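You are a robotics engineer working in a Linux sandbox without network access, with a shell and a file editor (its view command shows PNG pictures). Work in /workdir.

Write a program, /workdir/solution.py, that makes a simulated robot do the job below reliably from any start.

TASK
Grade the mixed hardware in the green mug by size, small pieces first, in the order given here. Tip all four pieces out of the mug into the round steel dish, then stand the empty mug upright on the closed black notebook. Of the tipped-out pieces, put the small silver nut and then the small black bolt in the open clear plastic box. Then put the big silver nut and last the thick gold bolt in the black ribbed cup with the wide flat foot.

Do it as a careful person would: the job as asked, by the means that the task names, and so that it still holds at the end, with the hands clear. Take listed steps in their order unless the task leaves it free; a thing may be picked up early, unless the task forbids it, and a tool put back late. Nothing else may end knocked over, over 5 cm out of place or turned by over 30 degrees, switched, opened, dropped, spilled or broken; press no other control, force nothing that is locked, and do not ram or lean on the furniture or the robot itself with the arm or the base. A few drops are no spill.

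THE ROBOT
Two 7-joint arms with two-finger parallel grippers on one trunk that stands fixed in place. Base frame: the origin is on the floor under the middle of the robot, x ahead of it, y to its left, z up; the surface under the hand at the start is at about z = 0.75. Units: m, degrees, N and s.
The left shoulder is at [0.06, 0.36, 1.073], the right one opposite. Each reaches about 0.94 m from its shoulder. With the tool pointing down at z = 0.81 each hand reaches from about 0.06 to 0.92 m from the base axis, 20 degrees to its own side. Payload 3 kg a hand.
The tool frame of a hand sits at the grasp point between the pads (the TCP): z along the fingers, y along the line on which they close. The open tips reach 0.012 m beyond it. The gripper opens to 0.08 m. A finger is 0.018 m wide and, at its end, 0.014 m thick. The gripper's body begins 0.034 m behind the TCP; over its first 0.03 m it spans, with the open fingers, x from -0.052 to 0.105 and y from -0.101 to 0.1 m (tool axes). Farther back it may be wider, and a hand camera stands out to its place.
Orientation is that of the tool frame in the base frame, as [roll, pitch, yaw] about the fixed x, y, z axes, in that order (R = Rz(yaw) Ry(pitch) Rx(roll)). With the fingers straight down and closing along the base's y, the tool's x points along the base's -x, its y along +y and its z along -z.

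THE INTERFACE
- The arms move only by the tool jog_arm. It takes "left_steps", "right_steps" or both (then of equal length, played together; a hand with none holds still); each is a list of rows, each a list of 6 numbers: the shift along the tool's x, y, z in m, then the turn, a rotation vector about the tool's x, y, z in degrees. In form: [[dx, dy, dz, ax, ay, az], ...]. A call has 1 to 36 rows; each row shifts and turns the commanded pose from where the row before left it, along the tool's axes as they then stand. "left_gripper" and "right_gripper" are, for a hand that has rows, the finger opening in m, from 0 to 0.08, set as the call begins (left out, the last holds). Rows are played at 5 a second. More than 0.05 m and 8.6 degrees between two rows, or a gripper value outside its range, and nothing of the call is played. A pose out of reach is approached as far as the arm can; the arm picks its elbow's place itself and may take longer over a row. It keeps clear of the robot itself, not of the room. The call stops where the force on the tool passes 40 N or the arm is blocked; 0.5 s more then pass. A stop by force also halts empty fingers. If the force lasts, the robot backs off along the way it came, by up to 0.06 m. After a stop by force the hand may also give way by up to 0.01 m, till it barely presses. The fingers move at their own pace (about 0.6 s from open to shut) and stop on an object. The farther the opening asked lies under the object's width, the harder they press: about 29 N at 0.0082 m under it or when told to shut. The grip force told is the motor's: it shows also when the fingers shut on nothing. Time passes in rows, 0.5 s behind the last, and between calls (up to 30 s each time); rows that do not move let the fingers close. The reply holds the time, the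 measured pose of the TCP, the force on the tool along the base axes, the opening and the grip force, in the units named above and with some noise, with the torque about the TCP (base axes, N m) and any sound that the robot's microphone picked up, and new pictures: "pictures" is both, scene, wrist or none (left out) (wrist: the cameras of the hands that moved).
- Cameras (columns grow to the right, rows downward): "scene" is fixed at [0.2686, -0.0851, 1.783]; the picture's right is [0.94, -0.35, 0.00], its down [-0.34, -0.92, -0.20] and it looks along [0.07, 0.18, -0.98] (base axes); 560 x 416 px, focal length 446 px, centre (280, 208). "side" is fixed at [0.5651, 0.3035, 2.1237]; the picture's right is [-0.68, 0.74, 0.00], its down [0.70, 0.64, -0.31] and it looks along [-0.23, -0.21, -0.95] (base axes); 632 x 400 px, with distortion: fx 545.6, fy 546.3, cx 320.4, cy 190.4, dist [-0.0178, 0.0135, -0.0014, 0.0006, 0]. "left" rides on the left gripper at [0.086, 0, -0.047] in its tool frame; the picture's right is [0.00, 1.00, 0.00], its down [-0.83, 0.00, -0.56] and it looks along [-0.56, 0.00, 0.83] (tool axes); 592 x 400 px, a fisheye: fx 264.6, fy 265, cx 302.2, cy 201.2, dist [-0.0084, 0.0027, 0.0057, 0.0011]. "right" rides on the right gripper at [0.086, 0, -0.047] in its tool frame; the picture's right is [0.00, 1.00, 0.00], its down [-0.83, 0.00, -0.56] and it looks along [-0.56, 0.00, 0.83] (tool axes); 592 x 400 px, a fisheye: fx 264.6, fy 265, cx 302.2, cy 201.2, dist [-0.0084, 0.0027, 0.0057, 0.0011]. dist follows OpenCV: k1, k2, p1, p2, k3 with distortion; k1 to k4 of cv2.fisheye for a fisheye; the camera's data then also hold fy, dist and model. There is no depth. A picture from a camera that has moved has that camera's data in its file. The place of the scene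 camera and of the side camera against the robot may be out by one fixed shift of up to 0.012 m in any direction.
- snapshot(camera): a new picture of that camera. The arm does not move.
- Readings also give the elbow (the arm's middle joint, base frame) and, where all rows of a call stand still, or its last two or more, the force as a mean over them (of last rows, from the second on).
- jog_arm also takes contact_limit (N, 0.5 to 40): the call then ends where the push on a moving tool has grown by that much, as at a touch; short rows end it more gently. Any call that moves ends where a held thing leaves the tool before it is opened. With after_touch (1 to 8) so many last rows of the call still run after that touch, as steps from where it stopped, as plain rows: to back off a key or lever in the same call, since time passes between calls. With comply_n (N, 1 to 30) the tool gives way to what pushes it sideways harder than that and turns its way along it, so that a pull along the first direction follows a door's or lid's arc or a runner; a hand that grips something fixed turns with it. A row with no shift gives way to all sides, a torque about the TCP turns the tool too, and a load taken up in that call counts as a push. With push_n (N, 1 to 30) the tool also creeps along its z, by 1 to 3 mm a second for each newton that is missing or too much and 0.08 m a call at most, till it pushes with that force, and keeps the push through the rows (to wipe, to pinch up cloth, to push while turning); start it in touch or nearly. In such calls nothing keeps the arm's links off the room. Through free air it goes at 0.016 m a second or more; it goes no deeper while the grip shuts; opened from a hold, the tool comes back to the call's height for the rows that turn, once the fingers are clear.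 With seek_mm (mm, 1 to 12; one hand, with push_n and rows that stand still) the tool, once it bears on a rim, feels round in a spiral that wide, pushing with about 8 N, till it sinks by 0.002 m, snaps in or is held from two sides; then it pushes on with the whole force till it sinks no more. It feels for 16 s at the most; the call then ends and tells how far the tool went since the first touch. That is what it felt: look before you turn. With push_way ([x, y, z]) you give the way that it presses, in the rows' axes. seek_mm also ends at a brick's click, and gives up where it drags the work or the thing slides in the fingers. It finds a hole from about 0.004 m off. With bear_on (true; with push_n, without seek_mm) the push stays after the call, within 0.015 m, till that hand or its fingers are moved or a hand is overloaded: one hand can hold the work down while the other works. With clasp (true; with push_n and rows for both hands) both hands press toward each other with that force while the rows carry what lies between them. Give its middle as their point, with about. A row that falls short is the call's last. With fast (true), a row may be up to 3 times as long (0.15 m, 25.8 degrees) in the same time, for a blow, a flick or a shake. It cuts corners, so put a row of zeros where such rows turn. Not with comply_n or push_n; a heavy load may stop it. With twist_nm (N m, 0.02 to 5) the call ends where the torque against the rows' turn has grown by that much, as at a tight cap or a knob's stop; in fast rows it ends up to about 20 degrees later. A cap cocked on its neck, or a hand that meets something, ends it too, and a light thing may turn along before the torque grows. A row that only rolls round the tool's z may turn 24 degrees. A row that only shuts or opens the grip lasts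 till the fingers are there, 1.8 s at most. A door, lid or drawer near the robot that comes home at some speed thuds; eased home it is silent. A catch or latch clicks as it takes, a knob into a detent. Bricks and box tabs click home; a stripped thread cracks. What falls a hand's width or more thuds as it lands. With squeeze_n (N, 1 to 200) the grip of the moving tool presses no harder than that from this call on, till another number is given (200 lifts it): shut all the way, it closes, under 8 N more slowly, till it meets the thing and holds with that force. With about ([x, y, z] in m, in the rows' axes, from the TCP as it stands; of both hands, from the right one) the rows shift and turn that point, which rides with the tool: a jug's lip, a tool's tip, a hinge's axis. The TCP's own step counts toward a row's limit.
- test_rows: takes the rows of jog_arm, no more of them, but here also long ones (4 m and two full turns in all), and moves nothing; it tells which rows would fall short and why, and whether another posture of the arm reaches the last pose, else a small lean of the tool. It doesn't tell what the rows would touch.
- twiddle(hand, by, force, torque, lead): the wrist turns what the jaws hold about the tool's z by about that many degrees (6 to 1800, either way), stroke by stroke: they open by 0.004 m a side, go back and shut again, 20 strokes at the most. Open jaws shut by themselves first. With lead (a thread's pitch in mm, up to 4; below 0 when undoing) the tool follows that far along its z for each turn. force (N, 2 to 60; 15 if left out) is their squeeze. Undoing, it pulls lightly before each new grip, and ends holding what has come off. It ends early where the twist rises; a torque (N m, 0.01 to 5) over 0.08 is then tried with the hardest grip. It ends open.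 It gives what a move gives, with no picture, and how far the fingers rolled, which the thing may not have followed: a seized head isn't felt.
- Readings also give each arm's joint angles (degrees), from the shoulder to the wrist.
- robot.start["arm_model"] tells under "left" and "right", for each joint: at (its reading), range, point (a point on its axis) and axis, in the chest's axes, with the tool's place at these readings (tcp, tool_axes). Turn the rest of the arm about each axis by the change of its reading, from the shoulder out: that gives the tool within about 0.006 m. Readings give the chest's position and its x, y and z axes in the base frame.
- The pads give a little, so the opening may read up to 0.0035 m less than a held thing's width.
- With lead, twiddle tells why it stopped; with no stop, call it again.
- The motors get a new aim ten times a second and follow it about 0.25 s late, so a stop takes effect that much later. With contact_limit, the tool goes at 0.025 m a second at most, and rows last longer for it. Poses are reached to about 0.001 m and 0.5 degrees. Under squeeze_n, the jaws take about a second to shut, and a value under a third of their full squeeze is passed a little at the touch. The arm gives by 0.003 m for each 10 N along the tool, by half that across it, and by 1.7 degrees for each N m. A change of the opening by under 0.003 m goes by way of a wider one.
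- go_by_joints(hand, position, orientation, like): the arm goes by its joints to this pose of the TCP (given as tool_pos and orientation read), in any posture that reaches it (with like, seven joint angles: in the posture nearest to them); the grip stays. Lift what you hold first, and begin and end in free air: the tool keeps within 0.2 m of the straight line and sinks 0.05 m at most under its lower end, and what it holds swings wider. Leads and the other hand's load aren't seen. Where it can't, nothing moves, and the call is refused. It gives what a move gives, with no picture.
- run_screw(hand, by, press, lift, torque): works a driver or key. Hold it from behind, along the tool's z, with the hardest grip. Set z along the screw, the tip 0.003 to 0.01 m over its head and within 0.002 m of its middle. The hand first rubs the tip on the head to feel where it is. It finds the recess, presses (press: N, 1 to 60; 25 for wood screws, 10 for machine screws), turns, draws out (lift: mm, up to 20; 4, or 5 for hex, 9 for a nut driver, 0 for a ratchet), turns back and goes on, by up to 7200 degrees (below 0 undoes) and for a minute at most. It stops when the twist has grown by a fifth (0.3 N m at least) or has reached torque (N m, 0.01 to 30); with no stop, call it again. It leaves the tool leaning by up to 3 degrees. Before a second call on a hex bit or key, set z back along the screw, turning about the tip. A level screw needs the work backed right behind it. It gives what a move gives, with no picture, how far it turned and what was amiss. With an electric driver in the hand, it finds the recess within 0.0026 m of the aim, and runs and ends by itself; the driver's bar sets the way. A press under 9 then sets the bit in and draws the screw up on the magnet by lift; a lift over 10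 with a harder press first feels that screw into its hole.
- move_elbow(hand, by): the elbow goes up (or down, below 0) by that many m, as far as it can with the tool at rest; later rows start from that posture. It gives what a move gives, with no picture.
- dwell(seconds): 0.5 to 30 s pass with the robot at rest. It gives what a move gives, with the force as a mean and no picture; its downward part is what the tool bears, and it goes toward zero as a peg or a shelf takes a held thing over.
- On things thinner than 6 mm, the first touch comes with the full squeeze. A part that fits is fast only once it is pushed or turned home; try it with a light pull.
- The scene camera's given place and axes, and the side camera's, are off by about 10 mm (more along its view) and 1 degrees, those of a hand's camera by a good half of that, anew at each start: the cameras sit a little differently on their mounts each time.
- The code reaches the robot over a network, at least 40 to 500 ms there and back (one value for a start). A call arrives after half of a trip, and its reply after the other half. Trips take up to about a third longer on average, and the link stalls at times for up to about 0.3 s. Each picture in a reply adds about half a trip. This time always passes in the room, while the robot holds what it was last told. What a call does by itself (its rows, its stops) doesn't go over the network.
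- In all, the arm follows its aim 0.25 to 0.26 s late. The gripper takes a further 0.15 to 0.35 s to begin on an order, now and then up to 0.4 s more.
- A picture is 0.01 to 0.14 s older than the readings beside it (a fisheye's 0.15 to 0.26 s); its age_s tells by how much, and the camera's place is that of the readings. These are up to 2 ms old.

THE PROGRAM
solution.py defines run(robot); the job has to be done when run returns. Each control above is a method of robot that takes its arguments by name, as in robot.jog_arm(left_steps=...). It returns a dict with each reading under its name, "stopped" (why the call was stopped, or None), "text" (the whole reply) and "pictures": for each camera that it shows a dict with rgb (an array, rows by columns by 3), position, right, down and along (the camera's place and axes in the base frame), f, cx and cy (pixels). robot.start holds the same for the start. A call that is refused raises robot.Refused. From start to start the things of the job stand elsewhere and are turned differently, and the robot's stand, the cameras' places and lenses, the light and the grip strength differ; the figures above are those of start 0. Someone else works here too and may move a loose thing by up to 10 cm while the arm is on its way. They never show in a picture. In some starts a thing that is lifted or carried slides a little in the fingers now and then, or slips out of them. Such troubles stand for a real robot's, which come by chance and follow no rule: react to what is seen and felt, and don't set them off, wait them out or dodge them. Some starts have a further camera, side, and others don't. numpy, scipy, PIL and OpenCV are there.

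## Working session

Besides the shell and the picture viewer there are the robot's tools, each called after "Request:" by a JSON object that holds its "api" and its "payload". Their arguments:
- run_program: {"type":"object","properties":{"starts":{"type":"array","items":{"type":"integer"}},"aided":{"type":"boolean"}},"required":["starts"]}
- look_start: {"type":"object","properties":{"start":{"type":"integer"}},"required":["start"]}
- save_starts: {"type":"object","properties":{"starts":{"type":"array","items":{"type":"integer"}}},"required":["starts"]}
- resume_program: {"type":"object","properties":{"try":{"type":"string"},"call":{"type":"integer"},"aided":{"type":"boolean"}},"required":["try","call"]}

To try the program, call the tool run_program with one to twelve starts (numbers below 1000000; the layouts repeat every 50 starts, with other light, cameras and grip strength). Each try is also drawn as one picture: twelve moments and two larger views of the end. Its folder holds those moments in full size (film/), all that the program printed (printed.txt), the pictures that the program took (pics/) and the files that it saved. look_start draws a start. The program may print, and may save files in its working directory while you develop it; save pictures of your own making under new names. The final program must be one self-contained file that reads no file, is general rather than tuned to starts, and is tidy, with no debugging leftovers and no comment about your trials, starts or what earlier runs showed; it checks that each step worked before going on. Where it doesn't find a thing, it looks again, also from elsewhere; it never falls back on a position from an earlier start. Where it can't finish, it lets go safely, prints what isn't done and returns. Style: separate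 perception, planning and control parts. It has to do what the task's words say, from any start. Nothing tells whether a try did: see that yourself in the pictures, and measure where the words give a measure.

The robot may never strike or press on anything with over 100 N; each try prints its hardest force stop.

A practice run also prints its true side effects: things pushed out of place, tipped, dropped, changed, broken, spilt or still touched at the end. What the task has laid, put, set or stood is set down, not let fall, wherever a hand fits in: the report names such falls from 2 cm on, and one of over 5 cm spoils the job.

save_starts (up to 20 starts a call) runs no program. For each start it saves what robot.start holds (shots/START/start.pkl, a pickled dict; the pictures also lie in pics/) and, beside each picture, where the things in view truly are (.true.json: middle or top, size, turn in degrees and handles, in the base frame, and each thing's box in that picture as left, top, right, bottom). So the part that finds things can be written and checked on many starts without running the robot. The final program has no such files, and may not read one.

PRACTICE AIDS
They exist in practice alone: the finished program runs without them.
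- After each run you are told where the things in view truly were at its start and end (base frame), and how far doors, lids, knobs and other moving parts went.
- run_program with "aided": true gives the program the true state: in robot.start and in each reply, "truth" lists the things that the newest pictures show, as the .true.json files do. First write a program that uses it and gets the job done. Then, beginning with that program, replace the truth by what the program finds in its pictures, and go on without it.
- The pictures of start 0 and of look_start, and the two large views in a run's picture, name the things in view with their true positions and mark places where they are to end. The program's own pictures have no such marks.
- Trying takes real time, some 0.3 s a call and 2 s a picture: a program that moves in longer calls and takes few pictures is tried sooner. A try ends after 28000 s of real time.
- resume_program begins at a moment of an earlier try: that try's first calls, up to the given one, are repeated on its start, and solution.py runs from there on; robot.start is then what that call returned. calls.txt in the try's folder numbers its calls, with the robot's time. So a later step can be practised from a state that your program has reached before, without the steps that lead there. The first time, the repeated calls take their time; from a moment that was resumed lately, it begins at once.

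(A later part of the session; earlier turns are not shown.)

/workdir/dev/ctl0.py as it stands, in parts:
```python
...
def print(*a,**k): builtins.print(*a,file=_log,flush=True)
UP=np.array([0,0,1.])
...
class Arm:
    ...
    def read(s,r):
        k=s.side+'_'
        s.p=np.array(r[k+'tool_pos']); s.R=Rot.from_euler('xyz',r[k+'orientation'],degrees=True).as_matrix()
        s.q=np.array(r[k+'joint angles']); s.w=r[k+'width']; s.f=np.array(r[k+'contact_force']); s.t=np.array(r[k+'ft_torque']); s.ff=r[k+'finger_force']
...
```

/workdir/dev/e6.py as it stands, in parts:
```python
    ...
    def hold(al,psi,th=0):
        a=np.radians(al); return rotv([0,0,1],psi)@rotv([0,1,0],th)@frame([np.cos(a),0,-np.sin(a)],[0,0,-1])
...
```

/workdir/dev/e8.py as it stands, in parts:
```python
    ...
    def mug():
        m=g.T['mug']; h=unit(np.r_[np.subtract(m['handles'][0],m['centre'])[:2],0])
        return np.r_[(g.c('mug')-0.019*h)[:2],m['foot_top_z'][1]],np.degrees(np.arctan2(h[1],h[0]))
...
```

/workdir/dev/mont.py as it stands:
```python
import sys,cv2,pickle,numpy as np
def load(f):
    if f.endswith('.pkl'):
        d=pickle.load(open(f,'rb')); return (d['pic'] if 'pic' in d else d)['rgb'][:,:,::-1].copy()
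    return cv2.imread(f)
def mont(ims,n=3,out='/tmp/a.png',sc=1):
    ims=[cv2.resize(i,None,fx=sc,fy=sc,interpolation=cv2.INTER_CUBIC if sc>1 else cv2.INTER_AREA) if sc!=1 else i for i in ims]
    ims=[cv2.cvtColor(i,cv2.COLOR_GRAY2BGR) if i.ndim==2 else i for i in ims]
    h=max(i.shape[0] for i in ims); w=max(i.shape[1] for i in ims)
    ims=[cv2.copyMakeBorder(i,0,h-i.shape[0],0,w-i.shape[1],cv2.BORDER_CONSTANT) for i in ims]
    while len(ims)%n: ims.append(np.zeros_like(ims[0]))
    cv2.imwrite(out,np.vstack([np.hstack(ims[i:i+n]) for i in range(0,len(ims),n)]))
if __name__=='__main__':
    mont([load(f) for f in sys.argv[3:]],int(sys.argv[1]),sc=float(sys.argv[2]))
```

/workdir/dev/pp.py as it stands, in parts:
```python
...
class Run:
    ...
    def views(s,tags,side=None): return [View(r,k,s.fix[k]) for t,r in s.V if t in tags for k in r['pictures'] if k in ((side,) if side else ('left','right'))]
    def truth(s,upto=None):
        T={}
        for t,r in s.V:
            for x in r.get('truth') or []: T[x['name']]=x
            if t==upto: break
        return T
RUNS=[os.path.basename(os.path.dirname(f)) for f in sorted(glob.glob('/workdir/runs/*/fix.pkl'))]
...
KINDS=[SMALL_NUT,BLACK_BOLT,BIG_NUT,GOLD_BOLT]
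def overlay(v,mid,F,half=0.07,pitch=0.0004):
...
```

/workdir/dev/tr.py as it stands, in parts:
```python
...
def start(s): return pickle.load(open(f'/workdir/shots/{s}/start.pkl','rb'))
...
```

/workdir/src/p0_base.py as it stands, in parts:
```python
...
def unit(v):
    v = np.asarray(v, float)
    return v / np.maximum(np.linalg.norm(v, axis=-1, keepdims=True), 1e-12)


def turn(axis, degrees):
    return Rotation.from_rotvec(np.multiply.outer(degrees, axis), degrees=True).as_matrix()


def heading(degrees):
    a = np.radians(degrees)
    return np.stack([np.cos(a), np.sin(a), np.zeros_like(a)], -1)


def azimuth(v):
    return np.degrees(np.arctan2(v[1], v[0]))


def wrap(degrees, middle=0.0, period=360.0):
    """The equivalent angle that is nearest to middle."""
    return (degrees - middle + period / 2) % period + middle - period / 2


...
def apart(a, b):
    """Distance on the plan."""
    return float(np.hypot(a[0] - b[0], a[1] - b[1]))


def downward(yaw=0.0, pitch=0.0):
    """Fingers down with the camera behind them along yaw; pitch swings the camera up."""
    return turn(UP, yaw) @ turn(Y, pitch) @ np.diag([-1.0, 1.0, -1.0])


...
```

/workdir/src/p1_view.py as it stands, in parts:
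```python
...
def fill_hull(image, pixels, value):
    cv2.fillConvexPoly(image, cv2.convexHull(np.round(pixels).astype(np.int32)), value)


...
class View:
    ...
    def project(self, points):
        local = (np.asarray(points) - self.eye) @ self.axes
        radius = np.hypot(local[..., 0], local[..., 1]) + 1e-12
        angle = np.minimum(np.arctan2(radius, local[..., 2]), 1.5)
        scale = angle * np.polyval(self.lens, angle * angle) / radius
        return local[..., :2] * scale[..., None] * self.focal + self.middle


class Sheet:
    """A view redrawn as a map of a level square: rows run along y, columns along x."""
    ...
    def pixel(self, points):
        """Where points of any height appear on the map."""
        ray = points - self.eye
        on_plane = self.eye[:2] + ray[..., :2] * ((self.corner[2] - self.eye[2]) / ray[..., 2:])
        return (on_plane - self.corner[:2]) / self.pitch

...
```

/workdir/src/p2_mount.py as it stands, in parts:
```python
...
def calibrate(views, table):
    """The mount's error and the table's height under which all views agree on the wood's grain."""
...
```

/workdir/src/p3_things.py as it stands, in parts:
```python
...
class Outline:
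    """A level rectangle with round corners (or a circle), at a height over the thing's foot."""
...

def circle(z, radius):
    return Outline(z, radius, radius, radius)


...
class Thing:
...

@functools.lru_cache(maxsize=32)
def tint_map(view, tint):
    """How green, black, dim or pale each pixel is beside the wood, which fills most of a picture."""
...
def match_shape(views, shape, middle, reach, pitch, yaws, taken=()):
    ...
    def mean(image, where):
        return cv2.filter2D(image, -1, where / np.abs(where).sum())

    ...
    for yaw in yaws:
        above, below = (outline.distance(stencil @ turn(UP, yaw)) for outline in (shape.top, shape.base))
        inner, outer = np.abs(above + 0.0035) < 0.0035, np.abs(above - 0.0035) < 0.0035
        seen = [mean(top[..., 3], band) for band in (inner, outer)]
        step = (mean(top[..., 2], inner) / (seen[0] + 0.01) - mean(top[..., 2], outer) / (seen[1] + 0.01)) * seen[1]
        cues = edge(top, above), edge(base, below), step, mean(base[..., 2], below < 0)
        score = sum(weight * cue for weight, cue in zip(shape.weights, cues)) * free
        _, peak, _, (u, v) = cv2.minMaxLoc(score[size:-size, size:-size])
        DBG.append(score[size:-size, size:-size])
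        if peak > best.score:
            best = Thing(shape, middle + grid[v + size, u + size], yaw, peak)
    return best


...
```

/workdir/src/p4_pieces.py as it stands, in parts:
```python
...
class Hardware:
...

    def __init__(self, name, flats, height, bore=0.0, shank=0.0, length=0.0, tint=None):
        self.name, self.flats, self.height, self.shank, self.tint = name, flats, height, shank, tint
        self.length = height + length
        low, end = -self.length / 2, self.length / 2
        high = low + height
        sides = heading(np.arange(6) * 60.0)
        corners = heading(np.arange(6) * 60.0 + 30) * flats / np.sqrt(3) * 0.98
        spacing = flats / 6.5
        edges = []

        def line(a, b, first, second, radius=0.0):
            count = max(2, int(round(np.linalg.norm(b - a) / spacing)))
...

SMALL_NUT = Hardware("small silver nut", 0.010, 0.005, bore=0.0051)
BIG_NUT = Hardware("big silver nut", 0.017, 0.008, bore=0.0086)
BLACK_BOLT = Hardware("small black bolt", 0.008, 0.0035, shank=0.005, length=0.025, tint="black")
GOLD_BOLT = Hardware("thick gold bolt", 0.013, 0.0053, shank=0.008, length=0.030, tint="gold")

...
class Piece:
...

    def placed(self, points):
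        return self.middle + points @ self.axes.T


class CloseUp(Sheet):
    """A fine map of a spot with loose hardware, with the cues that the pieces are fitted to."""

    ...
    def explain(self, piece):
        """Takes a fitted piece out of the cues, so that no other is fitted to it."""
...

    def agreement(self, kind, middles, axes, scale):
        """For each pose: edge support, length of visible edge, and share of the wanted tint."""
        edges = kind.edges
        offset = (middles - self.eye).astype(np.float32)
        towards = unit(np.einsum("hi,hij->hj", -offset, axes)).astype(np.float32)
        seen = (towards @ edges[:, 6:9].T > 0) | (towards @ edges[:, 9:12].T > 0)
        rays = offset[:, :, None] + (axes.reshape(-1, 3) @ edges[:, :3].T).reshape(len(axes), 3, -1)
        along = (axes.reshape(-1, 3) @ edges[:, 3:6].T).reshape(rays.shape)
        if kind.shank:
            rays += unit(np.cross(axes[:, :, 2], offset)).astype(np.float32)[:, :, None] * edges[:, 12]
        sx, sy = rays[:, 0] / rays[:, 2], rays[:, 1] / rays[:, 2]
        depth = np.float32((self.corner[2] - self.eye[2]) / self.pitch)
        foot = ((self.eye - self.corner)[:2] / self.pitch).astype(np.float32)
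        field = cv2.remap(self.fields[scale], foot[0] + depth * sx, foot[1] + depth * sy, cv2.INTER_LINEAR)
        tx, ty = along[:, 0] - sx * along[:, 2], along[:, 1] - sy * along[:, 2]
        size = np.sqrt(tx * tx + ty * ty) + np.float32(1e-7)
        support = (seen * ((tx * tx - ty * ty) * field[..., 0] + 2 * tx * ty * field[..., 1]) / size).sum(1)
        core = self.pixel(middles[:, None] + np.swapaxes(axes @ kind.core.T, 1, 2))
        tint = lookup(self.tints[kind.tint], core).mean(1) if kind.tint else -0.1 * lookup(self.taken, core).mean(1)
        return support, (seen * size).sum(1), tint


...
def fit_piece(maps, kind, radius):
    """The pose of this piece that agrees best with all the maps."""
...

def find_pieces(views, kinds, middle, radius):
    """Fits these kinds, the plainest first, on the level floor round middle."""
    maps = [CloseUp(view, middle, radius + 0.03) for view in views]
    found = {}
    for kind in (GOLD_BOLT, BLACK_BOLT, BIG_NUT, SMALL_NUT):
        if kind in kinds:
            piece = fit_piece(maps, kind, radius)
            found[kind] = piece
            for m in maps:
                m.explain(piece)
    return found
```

```bash
cd /workdir
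python3 - <<'E'
s=open('src/p3_things.py').read()
s=s.replace("        DBG.append(score[size:-size, size:-size])\n","")
a=s.index('def circle(z, radius)'); b=s.index('@functools.lru_cache')
s=s[:a].rstrip('\n')+'''

    def points(self, count):
        ways = heading(np.arange(0.01, 360, 7.5))
        loop = np.sign(ways) * [self.half_x - self.corner, self.half_y - self.corner, 0] + self.corner * ways
        loop = np.vstack([loop, loop[:1]]) + self.z * UP
        run = np.r_[0, np.cumsum(np.linalg.norm(np.diff(loop, axis=0), axis=1))]
        return np.stack([np.interp(np.arange(count) * run[-1] / count, run, column) for column in loop.T], 1)


def circle(z, radius):
    return Outline(z, radius, radius, radius)


@dataclass(frozen=True)
class Shape:
    """How a thing looks and what room it takes."""
    name: str
    top: Outline
    base: Outline
    tint: str
    weights: tuple      # of the cues: top edge, base edge, step of the tint at the top, tint in the base
    enough: float       # the least score that counts as seen
    walls: tuple        # outlines from the floor's edge up over the rim


MUG = Shape("green mug", circle(0.095, 0.0378), circle(0.03, 0.039), "green", (0.7, 0.0, 0.0, 0.6), 0.22,
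            (circle(0.006, 0.032), circle(0.095, 0.035), circle(0.095, 0.04), circle(0.088, 0.078)))
DISH = Shape("steel dish", circle(0.0425, 0.074), circle(0.0135, 0.0625), "dim", (0.8, 0.5, 0.3, 0.1), 0.24,
             (circle(0.0135, 0.061), circle(0.042, 0.071), circle(0.042, 0.075)))
NOTEBOOK = Shape("black notebook", Outline(0.012, 0.076, 0.105, 0.004), Outline(0.012, 0.07, 0.1, 0.004),
                 "black", (0.3, 0.0, 0.4, 0.5), 0.28,
                 (Outline(0.013, 0.072, 0.1, 0.004), Outline(0.013, 0.079, 0.106, 0.004)))
BOX = Shape("clear box", Outline(0.058, 0.081, 0.045, 0.022), Outline(0.002, 0.068, 0.032, 0.014),
            "pale", (0.5, 0.3, 0.9, 0.1), 0.35,
            (Outline(0.003, 0.063, 0.028, 0.012), Outline(0.061, 0.074, 0.039, 0.017), Outline(0.061, 0.081, 0.045, 0.022)))
CUP = Shape("black cup", circle(0.024, 0.028), circle(0.003, 0.035), "black", (0.5, 0.5, 0.0, 0.4), 0.53,
            (circle(0.003, 0.0245), circle(0.024, 0.025), circle(0.024, 0.029)))


@dataclass
class Thing:
    shape: Shape
    foot: np.ndarray
    yaw: float
    score: float

    @property
    def rim(self):
        return self.foot + max(wall.z for wall in self.shape.walls) * UP

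    @property
    def floor(self):
        return self.foot + self.shape.walls[0].z * UP

    def distance(self, points, outline):
        return outline.distance((points - self.foot) @ turn(UP, self.yaw))

    def holds(self, point, margin=0.0):
        return self.distance(point, self.shape.top) < -margin

    def cloud(self):
        """Points on its walls and rim."""
        loops = [wall.points(150) for wall in self.shape.walls]
        points = [np.linspace(low, high, 2 + int(np.linalg.norm(high - low, axis=1).max() / 0.004)).reshape(-1, 3)
                  for low, high in zip(loops, loops[1:])]
        return self.foot + np.vstack(points) @ turn(UP, self.yaw).T


'''+s[b:]
s+='''def mug_in_hand(view, hold):
    """The mug's pose in the tool frame as the picture shows it, and how well its outline fits."""
    green = (tint_map(view, "green") - 0.5) * view.clear
    ring = MUG.base.corner * heading(np.arange(0, 360, 10.0))
    body = np.vstack([ring - 0.002 * UP, ring - 0.083 * UP, 0.87 * ring - MUG.top.z * UP])

    def fit(pivot, slide):
        axes = turn(Y, pivot) @ hold[1]
        rim = turn(Y, pivot) @ hold[0] - slide * axes[:, 2]
        cover = np.zeros_like(green)
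        fill_hull(cover, view.project(view.tool[0] + (rim + body @ axes.T) @ view.tool[1].T), 1)
        return float((cover * green).sum() / (0.5 * (cover * view.clear).sum() + 1)), (cover * green).sum(), (rim, axes)

    share, _, pose = max((fit(pivot, slide) for pivot in np.arange(-40, 41, 2.0) for slide in np.arange(-4, 9, 2) / 1000),
                         key=lambda result: result[1])
    return pose, share


'''
open('src/p3_things.py','w').write(s)
s=open('src/p4_pieces.py').read()
s=s.replace('''    def placed(self, points):
        return self.middle + points @ self.axes.T
''','''    def placed(self, points):
        return self.middle + points @ self.axes.T

    def cloud(self):
        return self.placed(self.kind.skin)
''')
s=s.replace("length=0.0, tint=None):","length=0.0, tint=None, enough=0.0):").replace("        self.length = height + length\n","        self.length, self.enough = height + length, enough\n")
s=s.replace("bore=0.0051)","bore=0.0051, enough=0.22)").replace("bore=0.0086)","bore=0.0086, enough=0.18)").replace('tint="black")','tint="black", enough=0.55)').replace('tint="gold")','tint="gold", enough=0.5)')
s=s.replace('''    def agreement(''','''    def ignore(self, loop):
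        """Takes the edge along a known closed line out of the cues."""
        line = cv2.polylines(np.zeros_like(self.clear), [np.round(self.pixel(loop)).astype(np.int32)], True, 1, 7)
        for field in self.fields.values():
            field[line > 0] *= 0.3

    def agreement(''')
a=s.index('def find_pieces')
s=s[:a]+'''def find_pieces(views, kinds, middle, radius, vessel=None):
    """Those of these kinds that lie within radius on the level floor round middle."""
    maps = [CloseUp(view, middle, radius + 0.03) for view in views]
    if vessel:
        for m in maps:
            m.ignore(vessel.foot + vessel.shape.base.points(90) @ turn(UP, vessel.yaw).T)
    found = {}
    for kind in (GOLD_BOLT, BLACK_BOLT, BIG_NUT, SMALL_NUT):
        if kind in kinds:
            piece = fit_piece(maps, kind, radius)
            if piece.score > kind.enough:
                found[kind] = piece
                for m in maps:
                    m.explain(piece)
    return found


'''
open('src/p4_pieces.py','w').write(s)
E
cat > src/p5_plan.py <<'E'
# ======================================================================================
# Planning: reach and clearance
# ======================================================================================

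class Reach:
    """What one arm can do with ease, judged from the place of its wrist."""

    def __init__(self, shoulder):
        self.shoulder = np.asarray(shoulder, float)
        self.easy_yaw = -45.0 * np.sign(shoulder[1])

    def bearing(self, point):
        return azimuth(np.asarray(point) - self.shoulder)

    def allows(self, pose):
        place, axes = pose
        back = self.shoulder - (place - 0.207 * axes[:, 2])
        stretch = np.linalg.norm(back - 0.088 * unit(back - axes[:, 2] * (back @ axes[:, 2])))
        roll = wrap(azimuth(axes[:, 1]) - 90 - self.bearing(place), self.easy_yaw) - self.easy_yaw
        return 0.245 < stretch < 0.69 and abs(roll) < 135

    def leaning(self, axes, place):
        """The pose place(axes), with the tool leant as little as reach demands; None if out of reach."""
        across = heading(self.bearing(place(axes)) + 90)
        for lean in sorted(np.arange(-42, 43, 2.0), key=abs):
            leant = turn(across, lean) @ axes
            if self.allows((place(leant), leant)):
                return place(leant), leant
        return None

    def over(self, point, yaw):
        return self.leaning(downward(yaw), lambda axes: np.asarray(point))


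FLARE = 0.31        # a finger thickens by this much for each unit of height over its tip


def block(low, high, flare=(0.0, 0.0, 0.0, 0.0)):
    """A box in the tool frame as half spaces; its sides (-x, +x, -y, +y) may widen away from the tips."""
    normals = np.array([[-1, 0, flare[0]], [1, 0, flare[1]], [0, -1, flare[2]], [0, 1, flare[3]], [0, 0, -1], [0, 0, 1]])
    return normals, np.r_[-low[0], high[0], -low[1], high[1], -low[2], high[2]] + np.r_[flare, 0, 0] * high[2]


def hand_blocks(opening):
    wide = opening / 2 + FINGER
    return [block((-PAD_HALF, -wide, -PALM), (PAD_HALF, wide, TIP), (0.04, 0.04, FLARE, FLARE)),
            block((-0.021, -0.101, -0.05), (0.021, 0.101, -PALM), (0.7, 0.7, 0, 0)),
            block((-0.052, -0.104, -0.3), (0.06, 0.104, -0.05)),
            block((0.03, -0.03, -0.1), (0.108, 0.03, -PALM))]


def lowest(blocks, pose, points, margin):
    """The height of the TCP at which these blocks, grown sideways by margin, come down on a point."""
    place, axes = pose
    offsets = points - at(place, 0)
    height = -np.inf
    for normals, limits in blocks:
        normals = normals @ axes.T
        rise = np.where(np.abs(normals[:, 2]) < 1e-6, 1e-6, normals[:, 2])
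        levels = (offsets @ normals.T - limits - margin * np.hypot(normals[:, 0], normals[:, 1])) / rise
        meets, leaves = levels[:, rise < 0].min(1), levels[:, rise > 0].max(1)
        height = max(height, meets[meets >= leaves].max(initial=-np.inf))
    return height


def cloud_of(things, near=None, radius=0.25):
    points = np.vstack([np.empty((0, 3))] + [thing.cloud() for thing in things])
    return points if near is None else points[np.linalg.norm((points - near)[:, :2], axis=1) < radius]


def plan_vantage(reach, target, eye, tips, yaw, things):
    """A pose with the camera over eye and the finger tips no lower than tips, from which target shows."""
    obstacles = cloud_of(things, eye)
    for change in sorted(np.arange(-180, 180, 20.0), key=abs):
        pose = reach.leaning(downward(yaw + change, 10), lambda axes: at(eye - axes @ CAMERA, tips + TIP))
        if pose is not None:
            place, axes = pose
            place = at(place, max(place[2], lowest(hand_blocks(FULL_OPEN), pose, obstacles, 0.015) + 0.01))
            sight = unit((target - place) @ axes - CAMERA)
            if -0.75 < sight[0] < -0.1 and abs(sight[1]) < 0.6 and (axes @ CAMERA)[2] > 0.01:
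                return place, axes
    return None


def plan_transfer(reach, start, goal, level, things):
    """Waypoints up from start, across at level or above whatever is near, and down to goal."""
    obstacles = cloud_of(things)[::5]
    yaws = [wrap(azimuth(axes[:, 1]) - 90, reach.bearing(place) + reach.easy_yaw) for place, axes in (start, goal)]
    count = 1 + int(max(apart(start[0], goal[0]) / 0.06, abs(yaws[1] - yaws[0]) / 45))
    path = [start]
    for share in np.arange(1, count) / count:
        place = start[0] + share * (goal[0] - start[0])
        yaw = yaws[0] + share * (yaws[1] - yaws[0])
        path.append(reach.over(at(place, max(place[2], level)), yaw) or (place, downward(yaw)))
    path.append(goal)
    level = max([level] + [lowest(hand_blocks(FULL_OPEN), pose, obstacles, 0.04) + 0.025 for pose in path])
    return [(at(place, max(place[2], level)), axes) for place, axes in path] + [goal]


# ======================================================================================
# Planning: the mug
# ======================================================================================

# The mug's frame has its origin in the middle of the rim, z up its axis and x towards the lip that
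# pours. The fingers pinch the wall on its right, leaning so that the hand ends above the dish.
MUG_GRIP = np.array([0.0, -0.0368, -0.010]), downward(0, -40)
MUG_HOLD = -MUG_GRIP[1].T @ MUG_GRIP[0], MUG_GRIP[1].T
LIP = np.array([0.039, 0.0, 0.0])


def carrying(hold, place, yaw, tilt=0.0, point=np.zeros(3)):
    """The tool pose that puts this point of the held mug at place, with the mug tipped towards yaw."""
    mug_axes = turn(UP, yaw) @ turn(Y, tilt)
    axes = mug_axes @ hold[1].T
    return place - mug_axes @ point - axes @ hold[0], axes


def first_in_reach(reach, paths):
    return next((path for path in paths if all(reach.allows(pose) for pose in path)), None)


def plan_mug_grip(reach, mug, handle):
    """Above the rim and on it, with the handle out of the camera's way and on top while pouring."""
    return first_in_reach(reach, ([carrying(MUG_HOLD, mug.rim + rise * UP, handle - behind) for rise in (0.035, 0.0)]
                                  for behind in (145, 130, 160, 115, 175, 100, 190, 85)))


def plan_glance(reach, thing, tilt, level):
    """Holds the mug beside a thing so that the camera sees past it."""
    def poses(yaw):
        return [carrying(MUG_HOLD, at(thing.foot - 0.135 * heading(yaw - 90) + 0.045 * heading(yaw), level), yaw, tilt)]
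    return first_in_reach(reach, (poses(reach.bearing(thing.foot) + off) for off in (90, 75, 105, 60, 45, 30, 15)))


def plan_pour(reach, hold, dish):
    """Down to the dish, a slow tipping with the lip circling to spread the pieces, and up again."""
    def poses(yaw):
        def lip(ahead, aside, rise, tilt):
            return carrying(hold, dish.rim + ahead * heading(yaw) + aside * heading(yaw - 90) + rise * UP, yaw, tilt, LIP)
        swirl = [lip(-0.017 - 0.024 * np.cos(i * np.pi / 3), 0.024 * np.sin(i * np.pi / 3), 0.013 + i * 3e-5, 92 + 0.3 * i)
                 for i in range(67)]
        return ([lip(-0.035, 0, 0.105, 45), lip(-0.035, 0, 0.055, 70)] + swirl
                + [lip(-0.035, 0, 0.022, 120), lip(-0.035, 0, 0.03, 126), lip(-0.035, 0, 0.05, 85), lip(-0.035, 0, 0.11, 45)])
    return first_in_reach(reach, (poses(reach.bearing(dish.foot) + off) for off in (90, 105, 75, 120, 60, 135)))


def plan_stand(reach, hold, foot):
    """Upright over the place, and just above it."""
    def poses(yaw):
        return [carrying(hold, foot + (MUG.top.z + rise) * UP, yaw) for rise in (0.04, 0.008)]
    return first_in_reach(reach, (poses(reach.bearing(foot) + off) for off in (60, 45, 75, 30, 90, 15, 105, 0, 120)))


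# ======================================================================================
# Planning: the nuts and bolts
# ======================================================================================

@dataclass
class Grasp:
    pose: tuple         # with the finger tips at their final height
    opening: float
    width: float        # of the piece between the pads
    on_floor: bool
    clear: float        # the height of the TCP at which the fingers are above all that is near
    load: tuple         # the held piece as a block in the tool frame
    cost: float


GOOD_GRASP = 7.0        # a costlier grasp serves only to move a piece to a better place


def finger_room(own, others):
    """For points in grasp axes (x across the pads, y along the closing line, z over the tips):
    the places of the two pads when open, and how far they keep from everything."""
    beside = own[(np.abs(own[:, 0]) < PAD_HALF + 0.002) & (own[:, 2] > -0.001), 1]
    low, high = beside.min(), beside.max()
    others = others[others[:, 2] > -0.001]
    thick = FINGER + FLARE * np.clip(others[:, 2], 0, 0.04)
    best = -1.0, low, high
    for margin in (0.003, 0.002, 0.001, 0.0003):
        lane = np.abs(others[:, 0]) < PAD_HALF + margin
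        ahead = others[:, 1] > (low + high) / 2
        rooms = (low - (others[:, 1] + thick)[lane & ~ahead].max(initial=-1.0),
                 (others[:, 1] - thick)[lane & ahead].min(initial=1.0) - high)
        gaps = np.clip(np.array(rooms) * 0.55, 0.0012, 0.005)
        best = max(best, (min(margin, *(rooms - gaps), *gaps), low - gaps[0], high + gaps[1]))
    return best


def plan_grasp(reach, piece, floor, neighbours, things, failed=()):
    """The cheapest way to pinch a piece from above; None if the fingers fit nowhere."""
    own, near, around = piece.cloud(), cloud_of(neighbours + things, piece.middle, 0.06), cloud_of(things, piece.middle)
    own = own - max(own[:, 2].min() - floor, 0) * (own[:, 2].min() - floor < 0.0025) * UP
    kind, options = piece.kind, []
    narrowest = kind.shank or (kind.height if abs(piece.axes[2, 2]) < 0.5 else kind.flats)
    for yaw, rise in itertools.product(np.arange(0, 180, 6.0), (0.0007, 0.004, 0.007, 0.011)):
        frame, origin = turn(UP, yaw), at(piece.middle, floor + rise)
        points, others = (own - origin) @ frame, (near - origin) @ frame
        extent = np.ptp(points[:, 0])
        for shift in np.arange(-0.018, 0.0181, 0.0015):
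            moved = points - shift * X
            between = moved[np.abs(moved[:, 0]) < PAD_HALF]
            pinched = between[between[:, 2] > (0.0015 if rise < 0.001 else 0.003)]
            if len(pinched) < 8:
                continue
            width, share = np.ptp(pinched[:, 1]), np.ptp(pinched[:, 0]) / min(extent, 0.017)
            if share < 0.35 or width < 0.9 * narrowest:
                continue
            room, low, high = finger_room(moved, others - shift * X)
            if room < -0.0005:
                continue
            cost = (1.6 * (3 - 1000 * room) + 200 * (width - narrowest) + 9 * max(0.9 - share, 0) + 120 * abs(shift)
                    + 1.5 * (rise > 0.001))
            middle = origin + frame @ [shift, (low + high) / 2, 0]
            cost += 4 * sum(apart(middle, place) < 0.006 and abs(wrap(yaw - tried, 0, 180)) < 25 for place, tried in failed)
            options.append((cost, yaw, middle, high - low, width, rise, moved - np.median(pinched[:, 1]) * Y))
    for cost, yaw, tips, opening, width, rise, held in sorted(options, key=lambda option: option[0])[:60]:
        for way in sorted((yaw, yaw + 180), key=lambda way: abs(wrap(way - reach.bearing(tips), -20) + 20)):
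            pose = reach.leaning(downward(way), lambda axes: tips - TIP * axes[:, 2] + PAD_HALF * abs(axes[2, 0]) * UP)
            if pose is not None and lowest(hand_blocks(opening)[1:], pose, around, 0.008) < pose[0][2] - 0.002:
                held = held @ turn(UP, yaw).T @ downward(way) + TIP * UP
                clear = lowest(hand_blocks(opening)[:1], pose, np.vstack([own, near]), 0.003) + 0.002
                return Grasp(pose, opening, width, rise < 0.001, max(clear, pose[0][2] + 0.006),
                             block(held.min(0), held.max(0)), cost)
    return None


def covers(upper, lower):
    """Whether a piece lies on another."""
    gaps = upper.cloud()[::3, None] - lower.cloud()[None, ::3]
    above = gaps[..., 2][np.hypot(gaps[..., 0], gaps[..., 1]) < 0.0012]
    return above.size > 12 and np.median(above) > 0.003


def gap_between(a, b):
    return np.linalg.norm(a.cloud()[::3, None] - b.cloud()[None, ::3], axis=-1).min()


def plan_release(reach, grasp, opening, vessel, inside, things):
    """The pose for letting go in a vessel: as low as the hand fits, and apart from the pieces inside."""
    obstacles, pieces = cloud_of(things, vessel.foot), cloud_of(inside)
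    limits = grasp.load[1]
    corners = np.array(list(itertools.product(*zip(-limits[::2], limits[1::2]))))
    outline = vessel.shape.walls[0]
    step = outline.half_y / 4
    margin = min(0.004, 0.08 * outline.half_y)
    grid = np.dstack(np.meshgrid(np.arange(-8, 9), np.arange(-3, 4), 0)).reshape(-1, 3) * step
    best_cost, best = np.inf, None
    for spot in vessel.floor + grid[outline.distance(grid) < -0.012] @ turn(UP, vessel.yaw).T:
        for yaw in reach.bearing(spot) + np.arange(-90, 76, 15.0):
            pose = reach.leaning(downward(yaw), lambda axes: at(spot - axes @ corners.mean(0), vessel.rim[2]))
            if pose is None:
                continue
            load = pose[0] + corners @ pose[1].T
            wall = -vessel.distance(load, outline).max()
            others = np.linalg.norm((pieces - spot)[:, :2], axis=1).min(initial=1.0) - np.ptp(corners, axis=0)[:2].mean() / 2
            cost = (-0.8 * min(wall, 0.022) - 0.5 * min(others, 0.03) + 0.02 * apart(spot, vessel.foot)
                    + 1e-5 * abs(yaw - reach.bearing(spot)))
            if wall < margin or cost > best_cost:
                continue
            resting = pose[0][2] + vessel.floor[2] - load[:, 2].min()
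            height = max(resting, lowest(hand_blocks(opening), pose, obstacles, margin) + 0.002,
                         lowest(hand_blocks(opening)[:1] + [grasp.load], pose, pieces, 0.0),
                         vessel.floor[2] + TIP + PAD_HALF * abs(pose[1][2, 0]))
            if cost + height - resting < best_cost:
                best_cost, best = cost + height - resting, (at(pose[0], height), pose[1])
    return best


def plan_drag(reach, piece, neighbours, things, towards):
    """Where to put the shut finger tips on a piece, and the shift that draws it into the open."""
    own, near = piece.cloud(), cloud_of(neighbours + things, piece.middle, 0.06)
    top = own[own[:, 2] > own[:, 2].max() - 0.0015].mean(0)
    others = cloud_of(neighbours)
    best_cost, best = np.inf, None
    for way, lead in itertools.product(azimuth(towards - top) + np.arange(-60, 61, 20.0), (0.0, 0.003, 0.006)):
        pose = reach.over(top + lead * heading(way) + TIP * UP, wrap(way, reach.bearing(top) - 10, 180))
        if pose is not None:
            end = top + 0.028 * heading(way)
            cost = (3 * max(lowest(hand_blocks(0.0)[:1], pose, near, 0.001) - pose[0][2], -0.001) + 0.3 * lead
                    + 0.3 * apart(end, towards) - min(np.linalg.norm((others - end)[:, :2], axis=1).min(initial=1.0), 0.02))
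            if cost < best_cost:
                best_cost, best = cost, (pose, 0.028 * heading(way))
    return best


E
cat > dev/t9.py <<'E'
from pp import *
reach=Reach([0.06,0.36,1.073]); ims=[]
for run in RUNS:
    r=Run(run); T=r.truth('dishtop'); d=at(T['steel parts dish']['centre'],0.7505)
    V=r.views(['dishtop','dish'],'left'); V=[V[i] for i in (0,1,2,4,5,7)]
    dish=Thing(DISH,d,0,1); box=Thing(BOX,at(T['spares box']['centre'],.7505),T['spares box']['yaw'],1); cup=Thing(CUP,at(T['ribbed end cap']['centre'],.7505),0,1); mug=Thing(MUG,at(T['notebook']['centre'],.7635),0,1)
    F=find_pieces(V,KINDS,dish.floor,0.062,dish); th=[dish,box,cup,mug]; out=[]; t=time.time()
    im=overlay(V[0],dish.floor,F); s=Sheet(V[0],dish.floor,0.07,0.0004)
    for k,col in zip(KINDS,((0,0,255),(255,0,255),(0,255,0),(255,255,0))):
        if k not in F: out.append('unseen'); continue
        nb=[p for p in F.values() if p.kind is not k]; g=plan_grasp(reach,F[k],dish.floor[2],nb,th)
        cov=''.join(p.kind.name.split()[1][0] for p in nb if covers(p,F[k]))
        if g is None: out.append('%.2f none %s'%(F[k].score,cov)); continue
        for sg in (-1,1):
            q=g.pose[0]+np.array([(x,sg*(g.opening/2+y),TIP) for x,y in ((-.009,0),(.009,0),(.009,.014),(-.009,.014))])@g.pose[1].T
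            cv2.polylines(im,[s.pixel(q).astype(np.int32)],True,col,1)
        ves=box if k in KINDS[:2] else cup; p=plan_release(reach,g,g.width+0.005,ves,[],th)
        out.append('%.2f c%.1f w%.0f %s'%(F[k].score,g.cost,g.width*1e3,cov)+(' tip%.0f lean%.0f'%((p[0][2]-TIP-ves.floor[2])*1e3,np.degrees(np.arccos(-p[1][2,2]))) if p else ' NOPLACE'))
    m=[mug_in_hand(v,MUG_HOLD) for v in r.views(['carry','poured','book'])]
    print(run[9:],'%.0fs'%(time.time()-t),' | '.join(out),[(round(np.degrees(np.arccos((v.tool[1]@h[1])[2,2]))),round(sh,2)) for v,(h,sh) in zip(r.views(['carry','poured','book']),m)],flush=True); ims.append(im)
mont(ims,4,sc=1.2)
E
cd dev; python3 t9.py
```

```text
2 7s unseen | 0.91 c0.7 w5  tip27 lean14 | 0.25 none b | 0.82 c1.9 w9  tip23 lean0 [(41, 0.95), (116, 0.88), (37, 0.85)]
37 6s 0.42 none  | 1.10 none  | 0.43 c2.5 w12  tip24 lean14 | 1.04 c5.9 w12  NOPLACE [(45, 0.87), (122, 0.88), (45, 0.89)]
10 10s 0.44 c5.1 w10  tip27 lean24 | 1.04 c0.8 w6  tip28 lean20 | 0.29 c2.0 w14  tip23 lean0 | 0.75 c5.3 w16  tip23 lean0 [(45, 0.87), (120, 0.87), (43, 0.86)]
11 4s unseen | 0.70 none  | 0.54 c0.1 w17  tip23 lean0 | 0.86 c9.3 w9 b tip23 lean0 [(45, 0.91), (122, 0.89), (45, 0.89)]
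6 8s 0.41 c0.1 w5  tip20 lean12 | 1.09 c1.2 w8  tip20 lean8 | 0.62 c2.1 w18  tip23 lean0 | 0.90 c5.2 w8  tip23 lean0 [(45, 0.93), (122, 0.93), (45, 0.9)]
7 10s 0.43 c0.1 w10  tip19 lean10 | 1.11 c-0.0 w5  tip19 lean10 | 0.40 c4.2 w18  tip23 lean0 | 1.03 c1.7 w9  tip23 lean0 [(43, 0.94), (120, 0.88), (41, 0.89)]
8 7s 0.32 c0.5 w6  tip14 lean0 | 1.07 c5.6 w7  tip14 lean0 | 0.43 c6.7 w11  tip23 lean0 | 0.97 c5.0 w18  NOPLACE [(45, 0.94), (114, 0.86), (37, 0.88)]
9 6s 0.40 c0.2 w6  tip15 lean2 | 1.03 none  | 0.43 c5.4 w18  tip23 lean0 | 1.00 c7.8 w14  NOPLACE [(45, 0.93), (122, 0.84), (43, 0.88)]
```

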